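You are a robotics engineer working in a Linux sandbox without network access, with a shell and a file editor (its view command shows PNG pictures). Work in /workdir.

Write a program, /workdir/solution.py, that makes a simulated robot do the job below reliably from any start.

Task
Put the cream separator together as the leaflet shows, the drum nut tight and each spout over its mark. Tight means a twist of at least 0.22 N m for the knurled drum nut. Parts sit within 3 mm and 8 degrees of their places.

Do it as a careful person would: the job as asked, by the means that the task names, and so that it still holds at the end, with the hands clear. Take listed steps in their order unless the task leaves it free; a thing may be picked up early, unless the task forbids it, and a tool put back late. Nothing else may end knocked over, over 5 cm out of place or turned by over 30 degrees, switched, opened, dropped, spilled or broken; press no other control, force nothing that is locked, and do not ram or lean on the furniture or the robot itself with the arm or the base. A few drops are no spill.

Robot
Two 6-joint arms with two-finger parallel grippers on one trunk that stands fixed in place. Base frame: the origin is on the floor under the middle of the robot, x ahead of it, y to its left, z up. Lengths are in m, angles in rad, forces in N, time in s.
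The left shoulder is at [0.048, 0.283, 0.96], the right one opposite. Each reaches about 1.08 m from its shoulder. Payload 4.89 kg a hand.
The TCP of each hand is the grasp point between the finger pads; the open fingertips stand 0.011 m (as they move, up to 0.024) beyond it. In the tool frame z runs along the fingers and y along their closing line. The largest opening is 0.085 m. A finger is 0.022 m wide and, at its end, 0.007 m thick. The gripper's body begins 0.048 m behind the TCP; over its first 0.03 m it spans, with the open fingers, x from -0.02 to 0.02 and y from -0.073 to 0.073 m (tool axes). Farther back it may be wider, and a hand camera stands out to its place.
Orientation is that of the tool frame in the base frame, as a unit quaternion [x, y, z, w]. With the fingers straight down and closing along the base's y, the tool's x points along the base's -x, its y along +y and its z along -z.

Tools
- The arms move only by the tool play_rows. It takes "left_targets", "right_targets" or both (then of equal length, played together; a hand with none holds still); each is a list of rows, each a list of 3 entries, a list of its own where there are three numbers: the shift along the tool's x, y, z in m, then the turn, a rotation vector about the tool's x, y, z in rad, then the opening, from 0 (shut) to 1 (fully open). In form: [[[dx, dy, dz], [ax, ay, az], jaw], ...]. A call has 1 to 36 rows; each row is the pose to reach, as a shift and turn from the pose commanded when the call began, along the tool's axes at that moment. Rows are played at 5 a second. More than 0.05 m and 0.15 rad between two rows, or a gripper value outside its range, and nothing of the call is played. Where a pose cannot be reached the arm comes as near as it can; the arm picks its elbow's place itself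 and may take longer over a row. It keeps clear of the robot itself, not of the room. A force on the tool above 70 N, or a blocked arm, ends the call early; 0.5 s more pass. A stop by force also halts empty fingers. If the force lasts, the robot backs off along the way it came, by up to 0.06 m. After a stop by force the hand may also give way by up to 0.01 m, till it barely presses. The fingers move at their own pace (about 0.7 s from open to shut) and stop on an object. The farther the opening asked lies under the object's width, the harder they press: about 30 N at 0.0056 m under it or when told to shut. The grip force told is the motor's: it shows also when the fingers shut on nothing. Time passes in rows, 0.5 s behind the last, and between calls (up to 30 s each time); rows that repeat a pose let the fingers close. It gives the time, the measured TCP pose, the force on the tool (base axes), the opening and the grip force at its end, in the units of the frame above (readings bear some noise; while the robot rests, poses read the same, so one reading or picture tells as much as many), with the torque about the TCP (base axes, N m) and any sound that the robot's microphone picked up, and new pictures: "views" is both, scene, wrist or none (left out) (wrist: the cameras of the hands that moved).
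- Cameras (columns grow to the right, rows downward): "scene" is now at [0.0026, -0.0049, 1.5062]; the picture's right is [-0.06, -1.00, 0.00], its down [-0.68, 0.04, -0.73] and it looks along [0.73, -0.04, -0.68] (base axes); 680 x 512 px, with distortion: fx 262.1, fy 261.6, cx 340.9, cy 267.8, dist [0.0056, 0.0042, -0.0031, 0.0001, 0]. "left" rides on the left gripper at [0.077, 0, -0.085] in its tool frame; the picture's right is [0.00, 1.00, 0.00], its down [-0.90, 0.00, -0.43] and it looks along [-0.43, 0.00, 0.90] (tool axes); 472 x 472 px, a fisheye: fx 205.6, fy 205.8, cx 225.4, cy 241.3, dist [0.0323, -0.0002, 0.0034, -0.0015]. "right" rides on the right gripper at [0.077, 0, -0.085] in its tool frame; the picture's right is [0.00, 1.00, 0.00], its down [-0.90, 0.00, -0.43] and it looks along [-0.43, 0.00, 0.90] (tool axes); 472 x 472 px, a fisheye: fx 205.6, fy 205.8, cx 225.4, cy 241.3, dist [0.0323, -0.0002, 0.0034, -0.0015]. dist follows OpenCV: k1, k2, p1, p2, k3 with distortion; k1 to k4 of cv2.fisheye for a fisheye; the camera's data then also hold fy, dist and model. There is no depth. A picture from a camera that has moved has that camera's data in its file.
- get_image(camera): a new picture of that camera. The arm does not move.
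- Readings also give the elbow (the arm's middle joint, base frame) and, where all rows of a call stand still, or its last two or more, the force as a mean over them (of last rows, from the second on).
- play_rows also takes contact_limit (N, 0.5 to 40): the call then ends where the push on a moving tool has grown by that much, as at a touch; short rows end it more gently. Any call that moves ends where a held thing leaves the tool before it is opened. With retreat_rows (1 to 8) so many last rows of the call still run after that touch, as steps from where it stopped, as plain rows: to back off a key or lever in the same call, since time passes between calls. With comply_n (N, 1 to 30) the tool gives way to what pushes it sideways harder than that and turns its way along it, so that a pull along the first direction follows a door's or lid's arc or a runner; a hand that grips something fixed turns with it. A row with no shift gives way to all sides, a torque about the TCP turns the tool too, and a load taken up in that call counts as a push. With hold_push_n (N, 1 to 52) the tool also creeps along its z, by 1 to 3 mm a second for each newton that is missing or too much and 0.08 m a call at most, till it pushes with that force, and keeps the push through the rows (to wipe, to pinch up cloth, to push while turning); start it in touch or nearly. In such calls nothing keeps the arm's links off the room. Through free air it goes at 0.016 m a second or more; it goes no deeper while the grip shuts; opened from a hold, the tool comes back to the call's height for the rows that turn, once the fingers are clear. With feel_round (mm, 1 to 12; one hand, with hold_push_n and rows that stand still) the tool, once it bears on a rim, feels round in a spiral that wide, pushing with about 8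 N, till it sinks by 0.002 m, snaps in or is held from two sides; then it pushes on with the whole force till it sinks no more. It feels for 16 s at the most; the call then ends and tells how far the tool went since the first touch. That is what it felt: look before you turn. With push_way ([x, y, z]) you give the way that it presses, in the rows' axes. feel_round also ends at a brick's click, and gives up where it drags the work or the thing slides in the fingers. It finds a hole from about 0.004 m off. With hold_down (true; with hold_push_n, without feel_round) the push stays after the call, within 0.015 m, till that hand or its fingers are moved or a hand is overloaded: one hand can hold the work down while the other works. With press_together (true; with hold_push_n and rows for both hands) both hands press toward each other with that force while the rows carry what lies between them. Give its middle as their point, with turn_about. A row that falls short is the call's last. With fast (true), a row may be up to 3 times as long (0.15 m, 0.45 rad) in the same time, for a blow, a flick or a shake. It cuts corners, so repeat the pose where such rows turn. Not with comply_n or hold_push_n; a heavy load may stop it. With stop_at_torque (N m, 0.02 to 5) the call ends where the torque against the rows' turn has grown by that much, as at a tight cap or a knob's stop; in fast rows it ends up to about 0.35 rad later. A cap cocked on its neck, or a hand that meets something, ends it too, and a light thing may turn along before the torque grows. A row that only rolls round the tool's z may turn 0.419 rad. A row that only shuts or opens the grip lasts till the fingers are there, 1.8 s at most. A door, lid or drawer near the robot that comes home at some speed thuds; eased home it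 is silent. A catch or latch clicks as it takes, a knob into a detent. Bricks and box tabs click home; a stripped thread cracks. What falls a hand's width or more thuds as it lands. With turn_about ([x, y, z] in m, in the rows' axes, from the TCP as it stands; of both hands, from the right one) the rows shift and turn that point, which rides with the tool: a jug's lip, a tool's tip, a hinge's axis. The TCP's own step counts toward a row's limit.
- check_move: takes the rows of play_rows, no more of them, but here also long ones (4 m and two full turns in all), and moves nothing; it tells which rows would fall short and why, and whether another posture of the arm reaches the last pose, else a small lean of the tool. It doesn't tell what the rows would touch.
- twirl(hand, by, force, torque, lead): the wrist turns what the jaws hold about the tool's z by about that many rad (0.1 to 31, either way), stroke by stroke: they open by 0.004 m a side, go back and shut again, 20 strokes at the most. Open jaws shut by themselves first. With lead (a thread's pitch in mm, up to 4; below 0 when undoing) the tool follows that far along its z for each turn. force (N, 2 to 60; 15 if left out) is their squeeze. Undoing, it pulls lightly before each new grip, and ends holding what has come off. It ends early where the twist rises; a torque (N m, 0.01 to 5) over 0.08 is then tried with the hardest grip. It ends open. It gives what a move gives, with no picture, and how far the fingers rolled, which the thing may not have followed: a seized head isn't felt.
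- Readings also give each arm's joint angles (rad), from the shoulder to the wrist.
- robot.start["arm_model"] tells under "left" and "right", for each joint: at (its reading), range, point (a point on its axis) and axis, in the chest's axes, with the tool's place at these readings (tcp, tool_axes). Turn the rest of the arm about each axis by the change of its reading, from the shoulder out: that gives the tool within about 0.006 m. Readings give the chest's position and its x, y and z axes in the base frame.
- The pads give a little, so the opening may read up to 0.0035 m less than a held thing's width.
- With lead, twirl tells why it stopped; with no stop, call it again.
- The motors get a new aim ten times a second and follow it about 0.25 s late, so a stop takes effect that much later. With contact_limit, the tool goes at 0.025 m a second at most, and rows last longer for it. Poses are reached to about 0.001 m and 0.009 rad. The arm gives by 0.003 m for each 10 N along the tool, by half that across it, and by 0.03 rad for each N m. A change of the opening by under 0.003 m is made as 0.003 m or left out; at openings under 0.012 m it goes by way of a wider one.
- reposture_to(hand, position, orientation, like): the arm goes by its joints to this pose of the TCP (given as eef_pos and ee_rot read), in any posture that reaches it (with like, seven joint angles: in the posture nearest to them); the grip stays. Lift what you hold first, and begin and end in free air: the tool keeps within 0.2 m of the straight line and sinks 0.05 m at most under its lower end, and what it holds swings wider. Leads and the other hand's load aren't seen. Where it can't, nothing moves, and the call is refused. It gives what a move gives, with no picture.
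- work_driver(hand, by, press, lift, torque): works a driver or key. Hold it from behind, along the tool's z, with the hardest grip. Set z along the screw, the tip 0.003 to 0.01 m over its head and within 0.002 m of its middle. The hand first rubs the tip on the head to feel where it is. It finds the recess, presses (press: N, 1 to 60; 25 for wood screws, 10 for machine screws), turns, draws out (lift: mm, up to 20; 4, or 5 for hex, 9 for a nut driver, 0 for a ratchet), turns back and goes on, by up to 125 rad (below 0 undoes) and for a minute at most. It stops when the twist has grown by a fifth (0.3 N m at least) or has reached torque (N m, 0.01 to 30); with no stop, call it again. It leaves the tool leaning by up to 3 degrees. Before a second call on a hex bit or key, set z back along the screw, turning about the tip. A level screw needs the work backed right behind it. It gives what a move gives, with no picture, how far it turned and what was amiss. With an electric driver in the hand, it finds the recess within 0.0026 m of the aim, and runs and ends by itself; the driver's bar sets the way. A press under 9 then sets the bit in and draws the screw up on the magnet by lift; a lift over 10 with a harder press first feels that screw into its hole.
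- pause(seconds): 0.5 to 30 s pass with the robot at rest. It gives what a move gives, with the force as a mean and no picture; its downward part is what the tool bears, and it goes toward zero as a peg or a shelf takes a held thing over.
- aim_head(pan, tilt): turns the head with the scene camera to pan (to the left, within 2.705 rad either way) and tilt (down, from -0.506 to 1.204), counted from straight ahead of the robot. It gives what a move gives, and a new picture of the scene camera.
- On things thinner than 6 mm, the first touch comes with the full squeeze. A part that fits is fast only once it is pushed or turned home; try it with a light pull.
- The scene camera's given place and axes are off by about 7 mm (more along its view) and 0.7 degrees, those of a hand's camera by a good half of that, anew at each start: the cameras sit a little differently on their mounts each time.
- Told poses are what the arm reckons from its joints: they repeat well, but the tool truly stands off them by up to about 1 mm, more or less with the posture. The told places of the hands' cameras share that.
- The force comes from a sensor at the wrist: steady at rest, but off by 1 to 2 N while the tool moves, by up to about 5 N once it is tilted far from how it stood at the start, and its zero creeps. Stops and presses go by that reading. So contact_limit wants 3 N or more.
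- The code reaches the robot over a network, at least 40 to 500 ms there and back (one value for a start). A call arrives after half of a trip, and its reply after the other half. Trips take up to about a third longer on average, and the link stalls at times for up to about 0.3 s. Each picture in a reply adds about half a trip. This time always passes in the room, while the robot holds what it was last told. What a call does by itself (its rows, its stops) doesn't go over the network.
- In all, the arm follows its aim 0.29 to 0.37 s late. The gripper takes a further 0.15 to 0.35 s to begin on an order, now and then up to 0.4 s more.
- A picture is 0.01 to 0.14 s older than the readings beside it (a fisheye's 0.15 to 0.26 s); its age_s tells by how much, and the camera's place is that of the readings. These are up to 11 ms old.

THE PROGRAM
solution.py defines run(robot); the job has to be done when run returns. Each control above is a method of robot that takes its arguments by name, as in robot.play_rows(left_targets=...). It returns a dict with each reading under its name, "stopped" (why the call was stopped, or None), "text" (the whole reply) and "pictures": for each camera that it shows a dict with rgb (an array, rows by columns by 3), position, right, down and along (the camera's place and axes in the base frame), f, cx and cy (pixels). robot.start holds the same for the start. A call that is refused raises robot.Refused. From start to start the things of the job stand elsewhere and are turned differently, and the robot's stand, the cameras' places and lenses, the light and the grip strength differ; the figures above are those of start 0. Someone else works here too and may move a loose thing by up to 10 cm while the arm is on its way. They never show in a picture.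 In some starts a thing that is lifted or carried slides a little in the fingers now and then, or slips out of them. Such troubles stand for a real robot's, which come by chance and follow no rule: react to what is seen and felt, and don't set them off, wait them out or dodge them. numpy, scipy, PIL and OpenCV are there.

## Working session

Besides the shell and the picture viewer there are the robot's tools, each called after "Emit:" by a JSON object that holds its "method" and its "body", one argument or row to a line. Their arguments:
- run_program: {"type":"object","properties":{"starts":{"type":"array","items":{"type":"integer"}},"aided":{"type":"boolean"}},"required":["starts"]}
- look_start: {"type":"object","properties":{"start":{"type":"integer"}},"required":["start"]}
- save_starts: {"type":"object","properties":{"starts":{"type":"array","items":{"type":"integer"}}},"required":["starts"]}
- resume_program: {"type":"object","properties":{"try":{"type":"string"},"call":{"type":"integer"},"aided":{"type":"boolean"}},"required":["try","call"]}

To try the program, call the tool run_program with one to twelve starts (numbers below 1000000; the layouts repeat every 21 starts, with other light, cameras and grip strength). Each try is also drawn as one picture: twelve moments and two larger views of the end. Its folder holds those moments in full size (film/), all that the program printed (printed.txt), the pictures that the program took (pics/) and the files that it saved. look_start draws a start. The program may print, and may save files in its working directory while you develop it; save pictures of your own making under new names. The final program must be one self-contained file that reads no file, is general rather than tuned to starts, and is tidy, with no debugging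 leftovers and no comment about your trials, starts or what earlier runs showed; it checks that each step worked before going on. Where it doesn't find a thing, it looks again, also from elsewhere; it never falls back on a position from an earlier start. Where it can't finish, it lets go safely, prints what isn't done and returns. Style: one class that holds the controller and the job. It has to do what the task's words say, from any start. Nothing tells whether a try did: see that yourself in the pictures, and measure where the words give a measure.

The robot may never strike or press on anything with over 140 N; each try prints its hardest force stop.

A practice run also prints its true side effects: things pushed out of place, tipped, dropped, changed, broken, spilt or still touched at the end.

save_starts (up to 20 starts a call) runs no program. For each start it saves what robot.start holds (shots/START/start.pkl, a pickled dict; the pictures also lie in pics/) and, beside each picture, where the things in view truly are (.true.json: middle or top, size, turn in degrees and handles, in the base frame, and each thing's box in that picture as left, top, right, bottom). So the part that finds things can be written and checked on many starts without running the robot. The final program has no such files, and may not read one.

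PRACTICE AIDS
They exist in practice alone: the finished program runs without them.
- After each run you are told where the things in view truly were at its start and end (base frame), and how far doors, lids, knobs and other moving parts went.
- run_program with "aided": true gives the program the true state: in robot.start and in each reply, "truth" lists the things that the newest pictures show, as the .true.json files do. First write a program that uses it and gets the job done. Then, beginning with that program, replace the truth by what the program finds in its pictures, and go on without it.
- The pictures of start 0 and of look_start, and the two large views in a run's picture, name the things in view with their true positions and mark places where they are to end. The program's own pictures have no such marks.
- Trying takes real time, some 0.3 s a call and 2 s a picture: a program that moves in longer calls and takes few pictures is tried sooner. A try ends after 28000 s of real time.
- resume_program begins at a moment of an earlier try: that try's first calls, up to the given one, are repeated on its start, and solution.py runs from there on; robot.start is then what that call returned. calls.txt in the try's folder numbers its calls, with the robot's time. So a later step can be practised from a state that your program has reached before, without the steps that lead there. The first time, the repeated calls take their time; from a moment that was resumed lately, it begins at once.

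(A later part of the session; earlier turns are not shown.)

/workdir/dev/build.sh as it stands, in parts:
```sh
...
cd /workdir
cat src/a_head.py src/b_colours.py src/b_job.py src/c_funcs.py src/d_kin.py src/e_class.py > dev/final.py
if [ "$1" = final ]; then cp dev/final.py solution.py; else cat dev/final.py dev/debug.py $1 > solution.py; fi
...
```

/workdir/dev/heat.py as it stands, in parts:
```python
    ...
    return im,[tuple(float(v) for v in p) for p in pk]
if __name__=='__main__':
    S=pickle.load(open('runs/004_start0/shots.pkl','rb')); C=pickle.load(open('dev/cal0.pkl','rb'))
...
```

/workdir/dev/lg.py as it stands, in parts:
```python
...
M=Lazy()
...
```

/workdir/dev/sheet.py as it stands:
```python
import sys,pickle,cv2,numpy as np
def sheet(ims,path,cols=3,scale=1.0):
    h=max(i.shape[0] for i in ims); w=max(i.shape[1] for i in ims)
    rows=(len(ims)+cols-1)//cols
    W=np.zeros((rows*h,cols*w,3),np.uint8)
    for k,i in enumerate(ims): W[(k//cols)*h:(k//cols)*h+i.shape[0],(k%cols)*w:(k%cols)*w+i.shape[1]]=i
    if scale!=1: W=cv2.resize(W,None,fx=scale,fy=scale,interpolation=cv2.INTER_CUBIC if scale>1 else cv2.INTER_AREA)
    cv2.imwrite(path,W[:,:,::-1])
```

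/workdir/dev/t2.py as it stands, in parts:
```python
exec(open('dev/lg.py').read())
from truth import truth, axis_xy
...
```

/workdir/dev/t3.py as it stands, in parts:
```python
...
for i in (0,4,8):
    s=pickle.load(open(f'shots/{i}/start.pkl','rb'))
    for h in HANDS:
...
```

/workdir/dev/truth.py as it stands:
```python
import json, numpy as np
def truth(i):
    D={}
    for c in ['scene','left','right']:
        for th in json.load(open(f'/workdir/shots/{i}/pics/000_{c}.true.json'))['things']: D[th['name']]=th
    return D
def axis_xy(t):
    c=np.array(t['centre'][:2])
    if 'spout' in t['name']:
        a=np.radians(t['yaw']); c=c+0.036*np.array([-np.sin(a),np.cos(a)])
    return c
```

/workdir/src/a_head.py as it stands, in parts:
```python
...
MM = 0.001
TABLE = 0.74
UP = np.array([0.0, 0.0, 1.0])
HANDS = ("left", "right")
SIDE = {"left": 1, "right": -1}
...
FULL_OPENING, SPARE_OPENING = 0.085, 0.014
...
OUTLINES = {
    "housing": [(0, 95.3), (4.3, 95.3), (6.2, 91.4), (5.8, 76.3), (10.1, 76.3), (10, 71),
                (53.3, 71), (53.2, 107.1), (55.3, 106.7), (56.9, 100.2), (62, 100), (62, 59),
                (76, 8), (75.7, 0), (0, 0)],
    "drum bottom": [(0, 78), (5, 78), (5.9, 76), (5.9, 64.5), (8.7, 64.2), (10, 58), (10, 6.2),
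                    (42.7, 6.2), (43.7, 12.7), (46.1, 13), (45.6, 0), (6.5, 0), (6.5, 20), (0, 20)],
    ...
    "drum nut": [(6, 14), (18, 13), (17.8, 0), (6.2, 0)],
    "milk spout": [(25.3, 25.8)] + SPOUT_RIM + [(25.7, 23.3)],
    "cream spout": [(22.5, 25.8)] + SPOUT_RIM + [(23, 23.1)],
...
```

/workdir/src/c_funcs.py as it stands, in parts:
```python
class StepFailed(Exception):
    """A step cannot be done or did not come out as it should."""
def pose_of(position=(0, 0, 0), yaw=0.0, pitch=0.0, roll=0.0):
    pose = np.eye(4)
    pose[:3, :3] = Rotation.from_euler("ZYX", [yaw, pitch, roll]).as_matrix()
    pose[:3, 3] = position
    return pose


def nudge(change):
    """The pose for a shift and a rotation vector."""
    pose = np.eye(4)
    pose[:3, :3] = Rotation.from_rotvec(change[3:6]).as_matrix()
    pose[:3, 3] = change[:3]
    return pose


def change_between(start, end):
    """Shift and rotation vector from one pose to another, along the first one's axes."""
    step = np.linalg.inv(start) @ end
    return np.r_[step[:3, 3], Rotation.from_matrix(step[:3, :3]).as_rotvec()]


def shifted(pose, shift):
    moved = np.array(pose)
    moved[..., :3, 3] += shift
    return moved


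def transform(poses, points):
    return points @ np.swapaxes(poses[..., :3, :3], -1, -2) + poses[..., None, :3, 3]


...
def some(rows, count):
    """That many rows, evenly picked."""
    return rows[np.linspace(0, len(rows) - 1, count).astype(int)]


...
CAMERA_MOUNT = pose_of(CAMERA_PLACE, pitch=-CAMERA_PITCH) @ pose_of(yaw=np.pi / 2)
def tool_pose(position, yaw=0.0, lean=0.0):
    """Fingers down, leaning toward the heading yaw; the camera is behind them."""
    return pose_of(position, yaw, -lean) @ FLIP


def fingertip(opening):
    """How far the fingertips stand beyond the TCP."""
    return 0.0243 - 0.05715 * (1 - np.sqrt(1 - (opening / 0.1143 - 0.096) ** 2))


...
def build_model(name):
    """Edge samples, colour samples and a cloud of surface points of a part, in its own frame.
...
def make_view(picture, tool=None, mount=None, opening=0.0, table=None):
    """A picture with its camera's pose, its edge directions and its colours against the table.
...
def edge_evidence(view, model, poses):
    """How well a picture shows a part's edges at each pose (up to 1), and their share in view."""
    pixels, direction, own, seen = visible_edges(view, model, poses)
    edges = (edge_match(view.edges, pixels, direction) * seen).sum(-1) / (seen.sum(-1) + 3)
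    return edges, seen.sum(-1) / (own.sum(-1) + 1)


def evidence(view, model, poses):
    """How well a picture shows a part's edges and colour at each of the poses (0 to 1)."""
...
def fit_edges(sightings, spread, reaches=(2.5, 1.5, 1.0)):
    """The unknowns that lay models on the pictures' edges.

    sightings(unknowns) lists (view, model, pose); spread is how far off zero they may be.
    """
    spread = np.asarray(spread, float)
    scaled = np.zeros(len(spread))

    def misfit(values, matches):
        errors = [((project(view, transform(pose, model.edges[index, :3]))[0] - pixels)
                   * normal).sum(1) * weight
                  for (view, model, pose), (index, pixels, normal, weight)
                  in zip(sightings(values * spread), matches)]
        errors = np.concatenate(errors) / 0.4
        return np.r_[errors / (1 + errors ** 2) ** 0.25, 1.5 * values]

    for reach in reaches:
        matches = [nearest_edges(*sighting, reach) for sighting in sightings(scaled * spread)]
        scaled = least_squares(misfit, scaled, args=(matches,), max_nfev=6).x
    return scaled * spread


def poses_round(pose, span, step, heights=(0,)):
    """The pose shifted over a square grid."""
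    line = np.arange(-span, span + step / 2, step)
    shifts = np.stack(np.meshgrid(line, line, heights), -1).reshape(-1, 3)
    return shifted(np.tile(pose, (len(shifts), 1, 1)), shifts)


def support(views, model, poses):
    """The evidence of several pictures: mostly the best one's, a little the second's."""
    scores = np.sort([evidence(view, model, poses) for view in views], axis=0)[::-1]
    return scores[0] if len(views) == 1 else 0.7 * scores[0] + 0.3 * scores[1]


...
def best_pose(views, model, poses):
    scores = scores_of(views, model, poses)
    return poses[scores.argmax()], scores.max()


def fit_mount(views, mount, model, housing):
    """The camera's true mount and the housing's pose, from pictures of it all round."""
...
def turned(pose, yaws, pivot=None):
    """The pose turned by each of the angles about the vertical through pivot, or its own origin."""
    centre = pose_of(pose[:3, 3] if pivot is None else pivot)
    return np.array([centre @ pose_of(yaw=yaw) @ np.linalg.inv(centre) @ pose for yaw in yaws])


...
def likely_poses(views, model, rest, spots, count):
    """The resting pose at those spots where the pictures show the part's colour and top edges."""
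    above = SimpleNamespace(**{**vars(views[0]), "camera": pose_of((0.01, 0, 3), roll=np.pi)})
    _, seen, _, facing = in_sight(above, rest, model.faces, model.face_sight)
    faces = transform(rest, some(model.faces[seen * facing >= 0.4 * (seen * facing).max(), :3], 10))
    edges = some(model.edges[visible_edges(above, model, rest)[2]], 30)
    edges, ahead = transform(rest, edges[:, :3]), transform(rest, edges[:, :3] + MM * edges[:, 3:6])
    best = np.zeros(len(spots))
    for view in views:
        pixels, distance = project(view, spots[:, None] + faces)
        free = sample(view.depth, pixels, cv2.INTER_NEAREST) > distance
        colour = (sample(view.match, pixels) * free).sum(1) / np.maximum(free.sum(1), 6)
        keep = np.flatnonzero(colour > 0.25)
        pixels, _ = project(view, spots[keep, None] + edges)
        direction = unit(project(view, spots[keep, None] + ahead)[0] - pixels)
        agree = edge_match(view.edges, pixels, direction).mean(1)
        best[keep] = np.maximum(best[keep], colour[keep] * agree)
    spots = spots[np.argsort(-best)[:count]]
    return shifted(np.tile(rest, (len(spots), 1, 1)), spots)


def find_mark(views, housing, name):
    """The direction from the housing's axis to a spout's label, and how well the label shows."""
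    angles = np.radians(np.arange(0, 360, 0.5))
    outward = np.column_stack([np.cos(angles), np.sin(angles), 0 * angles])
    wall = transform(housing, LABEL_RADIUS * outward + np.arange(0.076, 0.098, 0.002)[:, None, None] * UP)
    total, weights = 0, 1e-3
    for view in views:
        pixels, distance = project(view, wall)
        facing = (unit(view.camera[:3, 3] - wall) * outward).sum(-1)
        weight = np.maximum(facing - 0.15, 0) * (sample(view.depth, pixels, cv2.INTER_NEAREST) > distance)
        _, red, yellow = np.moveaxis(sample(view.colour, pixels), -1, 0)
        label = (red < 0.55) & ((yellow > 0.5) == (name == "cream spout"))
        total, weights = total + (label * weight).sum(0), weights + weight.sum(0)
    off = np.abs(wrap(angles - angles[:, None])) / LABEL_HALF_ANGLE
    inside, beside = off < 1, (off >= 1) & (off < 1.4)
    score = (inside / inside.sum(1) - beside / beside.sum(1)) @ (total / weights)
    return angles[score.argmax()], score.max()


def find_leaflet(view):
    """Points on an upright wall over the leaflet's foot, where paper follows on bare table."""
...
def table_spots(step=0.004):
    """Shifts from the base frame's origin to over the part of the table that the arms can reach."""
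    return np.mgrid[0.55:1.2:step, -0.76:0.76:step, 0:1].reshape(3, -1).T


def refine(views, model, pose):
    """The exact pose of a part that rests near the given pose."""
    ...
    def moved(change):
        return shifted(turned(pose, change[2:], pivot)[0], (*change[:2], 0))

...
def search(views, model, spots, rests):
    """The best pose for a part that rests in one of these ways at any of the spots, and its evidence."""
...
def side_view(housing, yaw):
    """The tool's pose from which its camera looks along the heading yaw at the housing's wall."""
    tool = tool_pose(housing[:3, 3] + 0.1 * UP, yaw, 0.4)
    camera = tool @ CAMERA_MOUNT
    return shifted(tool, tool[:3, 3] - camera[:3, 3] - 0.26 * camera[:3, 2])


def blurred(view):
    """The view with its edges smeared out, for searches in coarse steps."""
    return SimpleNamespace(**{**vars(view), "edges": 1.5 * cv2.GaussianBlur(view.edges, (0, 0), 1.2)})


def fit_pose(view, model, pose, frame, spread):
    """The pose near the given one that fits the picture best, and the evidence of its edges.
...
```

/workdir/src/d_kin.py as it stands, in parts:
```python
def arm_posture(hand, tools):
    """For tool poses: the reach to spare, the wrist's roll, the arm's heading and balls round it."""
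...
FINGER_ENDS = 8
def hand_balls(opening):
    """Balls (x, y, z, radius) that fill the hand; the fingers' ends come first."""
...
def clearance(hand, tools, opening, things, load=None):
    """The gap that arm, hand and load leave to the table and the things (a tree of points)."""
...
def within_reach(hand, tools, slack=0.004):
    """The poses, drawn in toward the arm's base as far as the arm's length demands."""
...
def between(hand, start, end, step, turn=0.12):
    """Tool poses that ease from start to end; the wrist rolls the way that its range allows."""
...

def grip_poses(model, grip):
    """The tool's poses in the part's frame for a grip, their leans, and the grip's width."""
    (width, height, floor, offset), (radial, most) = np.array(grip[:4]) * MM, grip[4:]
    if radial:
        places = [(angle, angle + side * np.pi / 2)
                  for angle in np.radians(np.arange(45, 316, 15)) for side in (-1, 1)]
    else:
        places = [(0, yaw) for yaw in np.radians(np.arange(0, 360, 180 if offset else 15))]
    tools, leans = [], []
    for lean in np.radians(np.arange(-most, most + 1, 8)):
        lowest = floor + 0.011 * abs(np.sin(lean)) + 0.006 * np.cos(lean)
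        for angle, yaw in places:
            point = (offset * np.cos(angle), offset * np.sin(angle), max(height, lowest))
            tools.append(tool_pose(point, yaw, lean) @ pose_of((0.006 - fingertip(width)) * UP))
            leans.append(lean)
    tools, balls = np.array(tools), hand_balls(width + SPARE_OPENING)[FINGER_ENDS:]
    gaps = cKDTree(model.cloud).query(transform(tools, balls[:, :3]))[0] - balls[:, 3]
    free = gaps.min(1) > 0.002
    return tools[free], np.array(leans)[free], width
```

```bash
cd /workdir && cat > src/b_job.py <<'EOF'

# The leaflet's steps: each part with the height in mm of its foot when it is seated.
STEPS = {
    "drum bottom": 76, "disc stack": 82, "parting cone": 97, "drum hood": 82, "drum nut": 142,
    "milk spout": 100, "cream spout": 122, "float chamber": 144, "milk float": 161,
    "supply tank": 178, "tank tap": 192,
}
# The nut: the twist to give it (N m), its thread's pitch and its foot's height on the stud (mm).
NUT_TWIST, NUT_PITCH, NUT_START = 0.33, 1.7, 152.5

# Grips in mm: width, height of the grip point, height of the surface under the fingertips,
# distance from the part's axis; whether the fingers close along that radius; greatest lean (deg).
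SPOUT_GRIPS = [(22, 12, 2, 79, False, 24), (40, 18, 4, 42, True, 40)]
GRIPS = {
    "drum bottom": [(20, 46, 6, 0, False, 88)],
    "disc stack": [(28, 42.5, 32, 0, False, 80)],
    "parting cone": [(33, 31, 21.5, 0, False, 80)],
    "drum hood": [(42, 50, 40, 0, False, 80)],
    "drum nut": [(36, 9, 1.5, 0, False, 48)],
    "milk spout": SPOUT_GRIPS,
    "cream spout": SPOUT_GRIPS,
    "float chamber": [(58, 25.5, 18.5, 0, False, 24)],
    "milk float": [(14, 18, 11, 0, False, 32)],
    "supply tank": [(19.5, 26, 16, 0, False, 24)],
    "tank tap": [(26, 80, 0, 0, False, 88)],
}
EOF
python - <<'EOF'
s=open('/workdir/src/d_kin.py').read()
a=s.index('def grip_poses')
s=s[:a]+'''def backed(tools, distance):
    """Tool poses drawn back along the fingers."""
    return tools @ pose_of(-distance * UP)


def grips_on(model):
    """The ways to hold a part: the tool's pose in the part's frame, its lean and the width."""
    grips, body = [], cKDTree(model.cloud)
    for *sizes, radial, most in GRIPS[model.name]:
        width, height, floor, offset = np.array(sizes) * MM
        if radial:
            places = [(angle, angle + side * np.pi / 2)
                      for angle in np.radians(np.arange(45, 316, 15)) for side in (-1, 1)]
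        else:
            places = [(0, yaw) for yaw in np.radians(np.arange(0, 360, 180 if offset else 15))]
        balls, approach = hand_balls(width + SPARE_OPENING), model.height - height + 0.04
        for lean in np.radians(np.arange(-most, most + 1, 8)):
            level = max(height, floor + 0.011 * abs(np.sin(lean)) + 0.006 * np.cos(lean))
            for angle, yaw in places:
                point = (offset * np.cos(angle), offset * np.sin(angle), level)
                tool = backed(tool_pose(point, yaw, lean), fingertip(width) - 0.006)
                way = np.array([backed(tool, distance) for distance in (0, 0.01, 0.025)])
                gaps = body.query(transform(way, balls[:, :3]))[0] - balls[:, 3]
                if gaps[:, FINGER_ENDS:].min() > 0.002 and gaps.min() > -0.001:
                    grips.append(SimpleNamespace(tool=tool, lean=lean, width=width, radial=radial,
                                                 opening=width + SPARE_OPENING, approach=approach))
    return grips


def merit(hand, tools, opening, things):
    """How well the arm can stand at each tool pose: up to about 1, and below 0 where it cannot."""
    posture = arm_posture(hand, tools)
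    least = np.minimum((posture.slack - 0.0005) / 0.02, (2.95 - np.abs(posture.roll)) / 0.3)
    usable = least > 0
    least[usable] = np.minimum(
        least[usable], (clearance(hand, tools[usable], opening, things) - 0.002) / 0.015)
    return np.where(least > 0, np.minimum(least, 1) + 0.1 - 0.03 * np.abs(posture.roll), -1)


def taking_merit(hand, tools, grip, things):
    """The merit of gripping at the tool poses, coming in along the fingers and lifting."""
    ways = [backed(tools, share * grip.approach) for share in (0.3, 0.6, 1)]
    ways = [within_reach(hand, way, 0.02) for way in ways + [shifted(tools, 0.025 * UP)]]
    return merit(hand, np.array(ways + [tools, shifted(tools, 0.01 * UP)]), grip.opening, things).min(0)


def putting_merit(hand, tools, grip, things, drop):
    """The merit of coming straight down to the tool poses, and of drawing back from them."""
    ways = [shifted(tools, share * drop * UP) for share in (0, 0.3, 0.6, 1)]
    ways.append(within_reach(hand, backed(tools, grip.approach), 0.02))
    return merit(hand, np.array(ways), grip.opening, things).min(0)
'''
open('/workdir/src/d_kin.py','w').write(s)
EOF
cat > src/e_class.py <<'EOF'


class SeparatorAssembler:
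    """Drives the two arms, keeps track of the parts and does the job."""

    def __init__(self, robot):
        self.robot = robot
        self.reading = robot.start
        self.models = {name: build_model(name) for name in OUTLINES}
        self.grips = {name: grips_on(self.models[name]) for name in STEPS}
        self.aim = {hand: self.tool(hand) for hand in HANDS}
        self.opening = dict.fromkeys(HANDS, FULL_OPENING)
        self.mount = dict.fromkeys(HANDS, CAMERA_MOUNT)
        self.table_colour = {}
        self.housing = {}
        self.marks = {}
        self.leaflet = np.empty((0, 3))
        self.free_area = None
        self.poses = {}
        self.seated = []
        self.load = None
        self.random = np.random.default_rng(0)

    # Moving

    def tool(self, hand):
        pose = pose_of(self.reading[hand + "_eef_pos"])
        pose[:3, :3] = Rotation.from_quat(self.reading[hand + "_ee_rot"]).as_matrix()
        return pose

    def width(self, hand):
        return self.reading[hand + "_gripper_width"]

    def play(self, hand, tools, **options):
        """Plays tool poses as rows. Returns why that was stopped, or None."""
        tools = list(tools)
        while tools:
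            changes = np.array([change_between(self.aim[hand], tool) for tool in tools[:36]])
            count = np.r_[np.linalg.norm(changes[:, 3:], axis=1) < 2.9, False].argmin()
            jaw = self.opening[hand] / FULL_OPENING
            rows = [[change[:3].tolist(), change[3:].tolist(), jaw] for change in changes[:count]]
            self.reading = self.robot.play_rows(**{hand + "_targets": rows}, **options)
            stopped = self.reading["stopped"]
            self.aim[hand] = self.tool(hand) if stopped or "hold_push_n" in options else tools[count - 1]
            if self.load and self.load.hand == hand and self.width(hand) < self.load.grip.width / 2:
                name, self.load = self.load.name, None
                raise StepFailed(f"the {name} slipped out of the fingers")
            if stopped:
                return stopped
            tools = tools[count:]
        return None

    def move(self, hand, goal, step=0.03, **options):
        return self.play(hand, [*between(hand, self.aim[hand], goal, step), goal], **options)

    def settle(self, hand, goal):
        """Goes the last bit to a pose in free air, as exactly as the arm can."""
        for _ in range(3):
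            self.move(hand, goal, 0.015)
            error = change_between(goal, self.tool(hand))
            if np.linalg.norm(error[:3]) < 0.6 * MM and np.linalg.norm(error[3:]) < 0.006:
                return
            self.aim[hand] = goal @ nudge(0.8 * error)

    def set_opening(self, hand, opening):
        self.opening[hand] = opening
        self.play(hand, [self.aim[hand]] * 3)

    def obstacles(self, *left_out):
        clouds = [transform(pose, self.models[name].cloud)
                  for name, pose in self.poses.items() if name not in left_out]
        return cKDTree(np.vstack(clouds + [self.leaflet]))

    def detours(self, start, goal):
        """Corners for paths from start to goal: straight, over the top, then ever more roundabout."""
        yield []
        top = max(start[2, 3], goal[2, 3])
        for height in top + np.arange(0, 0.2, 0.03):
            yield [shifted(end, (height - end[2, 3]) * UP) for end in (start, goal)]
        for _ in range(60):
            height = top + self.random.uniform(0, 0.15)
            first, last = (shifted(end, self.random.uniform((-0.1, -0.1, 0), (0.1, 0.1, 0.04))
                                   * self.random.integers(2)) for end in (start, goal))
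            yield [first, *(shifted(end, (height - end[2, 3]) * UP) for end in (first, last)), last]

    def travel(self, hand, goal):
        """Goes to a pose in free air by a path that keeps clear of the things."""
        start, goal, things = self.aim[hand], within_reach(hand, goal, 0.001), self.obstacles()
        load, opening = None, max(self.opening[hand], self.width(hand))
        if self.load and self.load.hand == hand:
            load = transform(self.load.pose, some(self.models[self.load.name].cloud, 400))
        start_gap, goal_gap = clearance(hand, np.array([start, goal]), opening, things, load)
        best_lack, best = np.inf, None
        for corners in self.detours(start, goal):
            corners = [start, *(within_reach(hand, corner, 0.01) for corner in corners), goal]
            legs = [between(hand, *leg, 0.035) for leg in zip(corners, corners[1:])
                    if not np.allclose(*leg)]
            path = within_reach(hand, np.concatenate(legs + [[goal]]), 0.001)
            wanted = [gap + 0.3 * np.linalg.norm(path[:, :3, 3] - end[:3, 3], axis=1)
                      for gap, end in ((start_gap, start), (goal_gap, goal))]
            wanted = np.clip(np.minimum(*wanted), 0.006, 0.03)
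            lack = (1 - clearance(hand, path, opening, things, load) / wanted).max()
            if lack < best_lack:
                best_lack, best = lack, path
            if lack < 0.25:
                break
        stopped = self.play(hand, best, **({"contact_limit": 8} if best_lack > 0.6 else {}))
        if stopped:
            raise StepFailed(f"the {hand} hand was stopped on its way")
        self.aim[hand] = goal @ nudge(0.7 * change_between(goal, self.tool(hand)))

    def park(self, hand):
        if np.linalg.norm(change_between(self.aim[hand], parking_pose(hand))) > 0.02:
            self.travel(hand, parking_pose(hand))

    def take_turn(self, hand):
        """Makes room for one hand by parking the other."""
        self.park(HANDS[1 - HANDS.index(hand)])

    # Seeing

    def look(self, hand):
        picture = self.robot.get_image(camera=hand)["pictures"][hand]
        left, _, right = np.linalg.svd(np.column_stack(
            [picture[key] for key in ("right", "down", "along")]))
        tool = self.tool(hand)
        tool[:3, :3] = left @ right @ CAMERA_MOUNT[:3, :3].T
        view = make_view(picture, tool, self.mount[hand], self.width(hand), self.table_colour.get(hand))
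        self.table_colour.setdefault(hand, view.table)
        return view

    def look_from(self, hand, tool):
        self.travel(hand, tool)
        self.play(hand, [self.aim[hand]])
        return self.look(hand)

    def overview(self):
        """Finds the leaflet and, roughly, the housing with the head's camera."""
        model = self.models["housing"]
        for hand in HANDS:
            self.move(hand, parking_pose(hand))
        for pan, tilt in ((0, 0.72), (0.15, 0.85), (-0.15, 0.6)):
            view = make_view(self.robot.aim_head(pan=pan, tilt=tilt)["pictures"]["scene"])
            pose, score = search([view], model, table_spots(), model.rests[:1])
            if score > 0.25:
                self.poses["housing"], self.leaflet = pose, find_leaflet(view)
                return
        raise StepFailed("the housing is not to be seen")

    def calibrate(self, hand):
        """Measures the housing, a spout's mark and the camera's mount with one hand."""
        side, model, housing = SIDE[hand], self.models["housing"], self.poses["housing"]
        spout = "milk spout" if hand == "left" else "cream spout"
        above = housing[:3, 3] + (-0.02, side * 0.03, 0.16)
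        views = [self.look_from(hand, tool_pose(above, side * yaw)) for yaw in (1.5, 0, -1.9)]
        housing, _ = best_pose(views, model, poses_round(housing, 0.04, 0.004))
        views.append(self.look_from(hand, side_view(housing, -side * 0.87)))
        mount, housing = fit_mount(views, self.mount[hand], model, housing)
        if support(views, model, housing) < 0.3:
            raise StepFailed("the housing could not be measured")
        self.mount[hand], self.housing[hand], self.poses["housing"] = mount, housing, housing
        for yaw in (-0.4, -1.3, 0.2, None):
            self.marks[spout], score = find_mark(views, housing, spout)
            if score > 0.7:
                return
            if yaw is None:
                raise StepFailed(f"the mark for the {spout} is not to be seen")
            views.append(self.look_from(hand, side_view(housing, side * yaw)))

    def survey(self, hand, x=0.83):
        """Pictures of one hand's side of the table."""
        self.take_turn(hand)
        self.opening[hand] = FULL_OPENING
        height = max(1.03, self.stack_top() + 0.08)
        middle = self.poses["housing"][1, 3] / 2
        return [self.look_from(hand, tool_pose((x, middle + SIDE[hand] * y, height), 0, 0.15))
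                for y in (0.15, 0.45)]

    def free_spots(self, spots, name):
        """Those of the spots where the part would not stand in another thing."""
        for other, pose in self.poses.items():
            if other != name:
                apart = 0.8 * (self.models[other].radius + self.models[name].radius)
                spots = spots[np.hypot(*(spots - pose[:3, 3])[:, :2].T) > apart]
        return spots

    def find(self, views, name, near=None, any_way=False):
        """The best pose for a loose part in the pictures, and the evidence for it."""
        model, spots = self.models[name], self.free_spots(table_spots(), name)
        if near is not None:
            spots = spots[np.hypot(*(spots - near[:3, 3])[:, :2].T) < 0.16]
        found = search(views, model, spots, model.rests[:1])
        if any_way or found[1] < CLEAR:
            found = max(found, search(views, model, spots, model.rests[1:]), key=lambda entry: entry[1])
        return found

    def find_parts(self, views, names):
        """Notes where the named things are on the table, the clearest ones first."""
        found = {name: self.find(views, name) for name in names}
        while found:
            name = max(found, key=lambda key: found[key][1])
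            pose, score = found.pop(name)
            if score < LIKELY:
                break
            if len(self.free_spots(pose[None, :3, 3], name)):
                self.poses[name] = pose
            else:
                found[name] = self.find(views, name)

    def find_again(self, name, near):
        """Looks for a lost part: where it was last, then all over the table from several places."""
        if near is not None:
            hand = "left" if near[1, 3] > self.poses["housing"][1, 3] else "right"
            self.take_turn(hand)
            self.opening[hand] = FULL_OPENING
            height = max(0.98, self.stack_top() + 0.06)
            views = [self.look_from(hand, tool_pose((near[0, 3] + x, near[1, 3] + y, height)))
                     for x, y in ((-0.04, -0.05), (0.04, 0.05))]
            pose, score = self.find(views, name, near, any_way=True)
            if score > LIKELY:
                self.poses[name] = pose
                return
        for x in (0.83, 0.68, 0.95):
            views = self.survey("left", x) + self.survey("right", x)
            pose, score = self.find(views, name, any_way=True)
            if score > LIKELY:
                self.poses[name] = pose
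                return
        raise StepFailed(f"the {name} is not to be seen")

    def follow_parts(self, view):
        """Follows loose things near the camera that have been moved."""
        for name, pose in self.poses.items():
            model = self.models[name]
            if name == "housing" or name in self.seated or edge_evidence(view, model, pose)[1] < 0.5:
                continue
            if best_pose([view], model, poses_round(pose, 0.002, MM))[1] < 0.2:
                spots = self.free_spots(poses_round(pose_of((*pose[:2, 3], 0)), 0.12, 0.004)[:, :3, 3], name)
                found, score = search([view], model, spots, model.rests[:1])
                if score > CLEAR:
                    self.poses[name] = found

    def measure_load(self):
        """Notes whether and how the held part has slid in the fingers."""
        load = self.load
        view, model = self.look(load.hand), self.models[load.name]
        pose, pads = view.tool @ load.pose, view.tool @ pose_of(0.012 * UP)
        spread = (0.003, 0.0007, 0.003, 0.007, 0.05, 0.007)
        before = edge_evidence(view, model, pose)[0]
        fitted, score = fit_pose(view, model, pose, pads, spread)
        if max(score, before) < 0.8 * load.score:
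            slides = np.array([nudge([x, 0, z, 0, pitch, 0]) for x in np.arange(-5, 6) * 1.5 * MM
                               for z in np.arange(-3, 9) * 1.5 * MM for pitch in np.arange(-8, 9) * 0.04])
            poses = pads @ slides @ np.linalg.inv(pads) @ pose
            scores = np.concatenate([edge_evidence(blurred(view), model, batch)[0]
                                     for batch in np.array_split(poses, 8)])
            fits = [fit_pose(view, model, poses[index], pads, spread) for index in np.argsort(-scores)[:8]]
            fitted, score = max(fits + [(fitted, score + 0.03)], key=lambda fit: fit[1])
        if score > 1.1 * before + 0.01:
            load.pose = np.linalg.inv(view.tool) @ fitted
        self.dbg = (before, score, np.linalg.inv(view.tool) @ fitted)
        return max(score, before)

    # Planning

    def stack_top(self):
        return max(self.poses[name][2, 3] + self.models[name].height
                   for name in ["housing"] + self.seated)

    def seats(self, name, hand):
        """The poses in which a part counts as seated: a spout over its mark, others turned any way."""
        seat = self.housing[hand] @ pose_of(STEPS[name] * MM * UP)
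        return turned(seat, [self.marks[name]] if name in self.marks else np.radians(np.arange(0, 360, 10)))

    def drop(self, name):
        """How far above its seat a part has to come in to pass over what is there."""
        return self.stack_top() + 0.012 - TABLE - STEPS[name] * MM

    def seating_merits(self, name, hand, things):
        """For each grip, how well the hand can seat the part when it holds it so."""
        merits, by_lean = [], {}
        for grip in self.grips[name]:
            if name in self.marks:
                usable, by_lean = not grip.radial and grip.tool[0, 0] < 0, {}
            else:
                usable = grip.lean == 0 or name != "drum nut"
            if usable and grip.lean not in by_lean:
                by_lean[grip.lean] = putting_merit(hand, self.seats(name, hand) @ grip.tool, grip,
                                                   things, self.drop(name)).max()
            merits.append(by_lean[grip.lean] if usable else -1)
        return np.array(merits)

    def choices(self, name, pose, seating, things):
        """The ways to take a part at a pose, best first; direct ones can seat it without a regrip."""
        choices = []
        for hand in HANDS:
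            for grip, seatable in zip(self.grips[name], seating[hand]):
                tool = pose @ grip.tool
                if abs(tool[2, 1]) > 0.1 or tool[2, 2] > -0.3 or arm_posture(hand, tool).slack < 0:
                    continue
                taking = taking_merit(hand, tool, grip, things)
                value = (min(taking, seatable) + 0.3 * (taking + seatable) if seatable > 0 else taking - 4)
                value -= 0.8 * np.arccos(min(-tool[2, 2], 1)) + 0.5 * grip.radial
                value -= 2 * max(0, -SIDE[hand] * pose[1, 3])
                if taking > 0:
                    choices.append(SimpleNamespace(hand=hand, grip=grip, direct=seatable > 0, value=value))
        return sorted(choices, key=lambda choice: -choice.value)

    def stopover(self, name, hand, grip, held, near):
        """A free pose on the table where the part, held so, can be put down to be gripped anew."""
        model, things = self.models[name], self.obstacles(name)
        seating = {each: self.seating_merits(name, each, things) for each in HANDS}
        spots = table_spots(0.02)
        spots = spots[((spots[:, :2] > self.free_area[0]) & (spots[:, :2] < self.free_area[1])).all(1)]
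        room = things.query(spots + (TABLE + 0.01) * UP)[0] - max(model.radius, model.height / 2)
        cost = np.hypot(*(spots - near[:3, 3])[:, :2].T) + 4 * np.maximum(0.06 - room, 0)
        cost += 4 * np.maximum(0.03 - arm_posture(hand, tool_pose() + pose_shifts(spots)).slack, 0)
        rest = model.rests[1 if name == "tank tap" else 0]
        for spot in spots[np.argsort(cost)[:60:3]]:
            poses = shifted(turned(rest, np.radians(np.arange(0, 360, 15)), (0, 0, 0)), spot)
            gaps = things.query(transform(poses, some(model.cloud, 300)))[0].min(1)
            merits = putting_merit(hand, poses @ np.linalg.inv(held), grip, things, 0.03)
            merits = np.minimum(merits, (gaps - 0.015) / 0.02)
            for index in np.argsort(-merits)[:12 if name in self.marks or name == "tank tap" else 1]:
                if merits[index] > 0.2:
                    choices = self.choices(name, poses[index], seating, things)
                    if choices and choices[0].direct and choices[0].value > 0.3:
                        return poses[index]
        return None

    def plan(self, name):
        """The best way to take a part: to seat it directly, or else to set it down more handily."""
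        things, pose = self.obstacles(name), self.poses[name]
        seating = {hand: self.seating_merits(name, hand, things) for hand in HANDS}
        tried = set()
        for choice in self.choices(name, pose, seating, things):
            kind = (choice.hand, choice.grip.lean, choice.grip.radial)
            if choice.direct:
                return choice
            if kind not in tried and len(tried) < 12:
                tried.add(kind)
                held = np.linalg.inv(choice.grip.tool)
                if self.stopover(name, choice.hand, choice.grip, held, pose) is not None:
                    return choice
        raise StepFailed(f"there is no way to take hold of the {name}")

    # Handling

    def sight(self, view, name):
        """Measures a loose part anew in a close picture; returns how far it is from where it was."""
        model, before = self.models[name], self.poses[name]
        pose = refine([view], model, best_pose([view], model, poses_round(before, 0.004, MM))[0])
        self.dbg = (evidence(view, model, pose), edge_evidence(view, model, pose)[0])
        if evidence(view, model, pose) < 0.12 or edge_evidence(view, model, pose)[0] < 0.35:
            raise StepFailed(f"the {name} is not where it was")
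        self.poses[name] = pose
        return np.linalg.norm(pose[:3, 3] - before[:3, 3])

    def pick(self, name):
        """Takes a part up from the table. Returns whether that grip will do to seat it."""
        for _ in range(4):
            choice, known = self.plan(name), dict(self.poses)
            hand, grip = choice.hand, choice.grip
            self.take_turn(hand)
            self.opening[hand] = grip.opening
            view = self.look_from(hand, backed(self.poses[name] @ grip.tool, grip.approach))
            self.follow_parts(view)
            self.sight(view, name)
            if all(np.allclose(known[other][:3, 3], self.poses[other][:3, 3], atol=0.006) for other in known):
                break
        else:
            raise StepFailed(f"the {name} does not stay in its place")
        goal = self.poses[name] @ grip.tool
        self.settle(hand, within_reach(hand, backed(goal, grip.approach - 0.015), 0.001))
        if self.sight(self.look(hand), name) > 0.002:
            raise StepFailed(f"the {name} has moved")
        if self.move(hand, goal, 0.005, contact_limit=6):
            raise StepFailed(f"the fingers met something on their way to the {name}")
        self.set_opening(hand, 0)
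        if abs(self.width(hand) - grip.width) > 0.004:
            raise StepFailed(f"the {name} is not between the fingers")
        view, model = self.look(hand), self.models[name]
        pose = refine([view], model, self.poses.pop(name))
        self.load = SimpleNamespace(hand=hand, name=name, grip=grip, pose=np.linalg.inv(view.tool) @ pose,
                                    score=edge_evidence(view, model, pose)[0])
        self.move(hand, within_reach(hand, shifted(self.aim[hand], 0.025 * UP), 0.001), 0.01)
        self.measure_load()
        return choice.direct

    def lower(self, target, drop):
        """Brings the load down onto a pose till it touches; returns how far above that it ends."""
        load = self.load
        for _ in range(3):
            held = load.pose
            self.settle(load.hand, shifted(target, drop * UP) @ np.linalg.inv(held))
            self.measure_load()
            if load.pose is held:
                break
        goal = target @ np.linalg.inv(load.pose)
        self.move(load.hand, shifted(goal, -0.005 * UP), 0.0025, contact_limit=6)
        return self.tool(load.hand)[2, 3] - goal[2, 3]

    def release(self):
        """Lets go of the load where it is and draws the hand back."""
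        load, self.load = self.load, None
        self.poses[load.name] = self.tool(load.hand) @ load.pose
        self.set_opening(load.hand, load.grip.opening)
        self.move(load.hand, within_reach(load.hand, backed(self.aim[load.hand], load.grip.approach)), 0.012)

    def set_down(self):
        """Puts the load down on a free spot of the table."""
        load = self.load
        target = self.stopover(load.name, load.hand, load.grip, load.pose, self.tool(load.hand))
        if target is None:
            raise StepFailed(f"there is no room to set the {load.name} down")
        self.travel(load.hand, shifted(target, 0.025 * UP) @ np.linalg.inv(load.pose))
        self.lower(target, 0.015)
        self.release()
        self.poses[load.name] = target

    def seat(self):
        """Brings the load to its seat and lets go of it there."""
        load = self.load
        hand, name, drop = load.hand, load.name, self.drop(load.name)
        seats = self.seats(name, hand)
        merits = putting_merit(hand, seats @ np.linalg.inv(load.pose), load.grip, self.obstacles(), drop)
        seat = seats[merits.argmax()]
        self.travel(hand, shifted(seat, drop * UP) @ np.linalg.inv(load.pose))
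        self.measure_load()
        for offset in SEAT_TRIES:
            short = self.lower(shifted(seat, np.array(offset) * MM), drop - 0.006)
            if name == "drum bottom" and 0.0025 < short < 0.018:
                short = self.turn_onto_spindle(seat)
            if name == "drum nut":
                short -= (NUT_START - STEPS[name]) * MM
            if short < 0.0025:
                break
            self.move(hand, shifted(self.aim[hand], max(drop - short - 0.012, 0.004) * UP), 0.008)
            self.measure_load()
        else:
            raise StepFailed(f"the {name} does not go down to its seat")
        if name == "drum nut":
            self.tighten()
        self.release()
        self.poses[name] = seat
        self.seated.append(name)
        self.look(hand)

    def turn_onto_spindle(self, seat):
        """Turns the drum bottom under a light push till its socket drops over the hexagon."""
        hand, start = self.load.hand, self.aim[self.load.hand]
        things, yaws = self.obstacles(), np.arange(1, 31) * 0.04
        ways = [turned(start, sign * yaws, seat[:3, 3]) for sign in (1, -1)]
        way = max(ways, key=lambda tools: merit(hand, tools, self.load.grip.opening, things).min())
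        self.play(hand, way, hold_push_n=6, stop_at_torque=0.12, push_way=(-start[2, :3]).tolist())
        self.move(hand, shifted(self.aim[hand], -0.02 * UP), 0.0025, contact_limit=8)
        return (self.tool(hand) @ self.load.pose)[2, 3] - seat[2, 3]

    def tighten(self):
        """Starts the nut on its thread and screws it down till the twist is reached."""
        hand = self.load.hand
        start = self.aim[hand]
        self.play(hand, [start @ pose_of(yaw=0.1 * row) for row in range(1, 21)], hold_push_n=6)
        for _ in range(4):
            self.reading = self.robot.twirl(hand=hand, by=20, force=20, torque=NUT_TWIST, lead=NUT_PITCH)
            self.aim[hand], self.opening[hand] = self.tool(hand), self.width(hand)
            if self.reading["stopped"]:
                return

    def recover(self, hand):
        """After a failed step: sets down what is held, or frees the fingers."""
        if self.load:
            self.move(hand, within_reach(hand, shifted(self.aim[hand], 0.02 * UP)), 0.008)
            self.set_down()
        else:
            self.set_opening(hand, min(self.width(hand) + SPARE_OPENING, FULL_OPENING))
            self.move(hand, within_reach(hand, backed(self.aim[hand], 0.05)), 0.01)

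    # The job

    def install(self, name):
        near = None
        for _ in range(8):
            try:
                if name not in self.poses:
                    self.find_again(name, near)
                if not self.pick(name):
                    self.set_down()
                    continue
                self.seat()
                return
            except StepFailed as failure:
                print(f"Trying again: {failure}.")
                hand = min(HANDS, key=lambda each: abs(self.aim[each][1, 3] - parking_pose(each)[1, 3]) < 0.02
                           and abs(self.aim[each][0, 3] - parking_pose(each)[0, 3]) < 0.02)
                near = self.poses.get(name, self.tool(hand))
                self.recover(hand)
                self.poses.pop(name, None)
        raise StepFailed(f"the {name} could not be seated")

    def assemble(self):
        self.overview()
        views = []
        for hand in HANDS:
            self.take_turn(hand)
            self.calibrate(hand)
            views += self.survey(hand)
        self.find_parts(views, [name for name in OUTLINES if name != "housing"])
        places = np.array([pose[:2, 3] for pose in self.poses.values()])
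        self.free_area = places.min(0), places.max(0)
        for name in STEPS:
            self.install(name)
        for hand in HANDS:
            self.park(hand)


def run(robot):
    SeparatorAssembler(robot).assemble()
EOF
python - <<'EOF'
s=open('/workdir/src/b_job.py').read()
s+='''
# Evidence from which a find is clear, or at least likely; sideways offsets in mm to try at a seat.
CLEAR, LIKELY = 0.37, 0.27
SEAT_TRIES = [(0, 0, 0), (0, 0, 0), (1.2, 0, 0), (-1.2, 0, 0), (0, 1.2, 0), (0, -1.2, 0)]
'''
open('/workdir/src/b_job.py','w').write(s)
s=open('/workdir/src/d_kin.py').read()
s=s.replace('''def backed(''','''def parking_pose(hand):
    return tool_pose((0.5, SIDE[hand] * 0.55, 1.08))


def backed(''')
open('/workdir/src/d_kin.py','w').write(s)
s=open('/workdir/src/e_class.py').read()
s=s.replace("cost += 4 * np.maximum(0.03 - arm_posture(hand, tool_pose() + pose_shifts(spots)).slack, 0)",
"cost += 4 * np.maximum(0.03 - arm_posture(hand, shifted(tool_pose(0.8 * UP), spots)).slack, 0)")
open('/workdir/src/e_class.py','w').write(s)
s=open('/workdir/src/c_funcs.py').read()
s=s.replace('''    moved = np.array(pose)
    moved[..., :3, 3] += shift
    return moved
''','''    """Poses moved along the base's axes; either argument may be a stack."""
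    addition = np.zeros(np.shape(shift)[:-1] + (4, 4))
    addition[..., :3, 3] = shift
    return pose + addition
''')
s=s.replace("return shifted(np.tile(pose, (len(shifts), 1, 1)), shifts)","return shifted(pose, shifts)")
s=s.replace('''    spots = spots[np.argsort(-best)[:count]]
    return shifted(np.tile(rest, (len(spots), 1, 1)), spots)''','''    return shifted(rest, spots[np.argsort(-best)[:count]])''')
open('/workdir/src/c_funcs.py','w').write(s)
EOF
cat > dev/plan_all.py <<'EOF'
exec(open('dev/lg.py').read()); exec(open('src/e_class.py').read())
from truth import truth, axis_xy
HY={}
class Fake: pass
r=Fake(); r.start=pickle.load(open('shots/0/start.pkl','rb'))
t=time.time(); J=SeparatorAssembler(r); print('init',time.time()-t,{n:(len(g),round(np.degrees(min(x.lean for x in g))),round(np.degrees(max(x.lean for x in g)))) for n,g in J.grips.items()})
def setup(i):
    st=pickle.load(open(f'shots/{i}/start.pkl','rb')); v=make_view(st['pictures']['scene'])
    D={n.replace('knurled ',''):t for n,t in truth(i).items()}
    h,_=search([v],M['housing'],table_spots(),M['housing'].rests[:1]); H=pose_of([*(np.round(h[:2,3]/0.05)*0.05),TABLE])
    J.poses={'housing':H}; J.housing={'left':H,'right':H}; J.marks={'milk spout':np.radians(130),'cream spout':np.radians(230)}; J.seated=[]
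    J.leaflet=np.mgrid[0:1,-0.33:0.17:0.01,0:0.31:0.01].reshape(3,-1).T+H[:3,3]+[0.22,0,0]
    for n,t in D.items():
        if t['tilt']==0: J.poses[n]=pose_of([*axis_xy(t),TABLE],np.radians(t['yaw']-90))
        else: J.poses[n]=shifted(turned(M[n].rests[1],[np.radians(float(os.environ.get('YAW',40)))],(0,0,0))[0],[*t['centre'][:2],0])
    pl=np.array([p[:2,3] for p in J.poses.values()]); J.free_area=pl.min(0),pl.max(0)
    return H
if __name__=='__main__':
  for i in map(int,sys.argv[1:]):
    H=setup(i); t=time.time(); line=f'{i} H{H[:2,3]}'
    for n in STEPS:
        if n in J.poses:
          for k in range(2):
            try: c=J.plan(n)
            except StepFailed as e: line+=f' !!{n}'; break
            line+=f" {n.split()[0][:2]+n.split()[-1][:3]}:{c.hand[0]}{np.degrees(c.grip.lean):.0f}{'R' if c.grip.radial else ''}/{c.value:.1f}"
            if c.direct: break
            J.poses[n]=J.stopover(n,c.hand,c.grip,np.linalg.inv(c.grip.tool),J.poses[n]); line+='>>'
        else: line+=f' ?{n}'
        J.poses[n]=J.seats(n,'left')[0]; J.seated.append(n)
    print(line,round(time.time()-t),flush=True)
EOF
OMP_NUM_THREADS=1 python dev/plan_all.py 0 1 2 3 4 5 6 7 8 9 > /tmp/p1 2>&1 & OMP_NUM_THREADS=1 python dev/plan_all.py 10 11 12 13 14 15 16 17 18 19 > /tmp/p2 2>&1; wait; cat /tmp/p1 /tmp/p2
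```

```text
Still running in the background as job /tmp/bash_jobs.1000/8f963e4c4bc1 (pid 2479).
```

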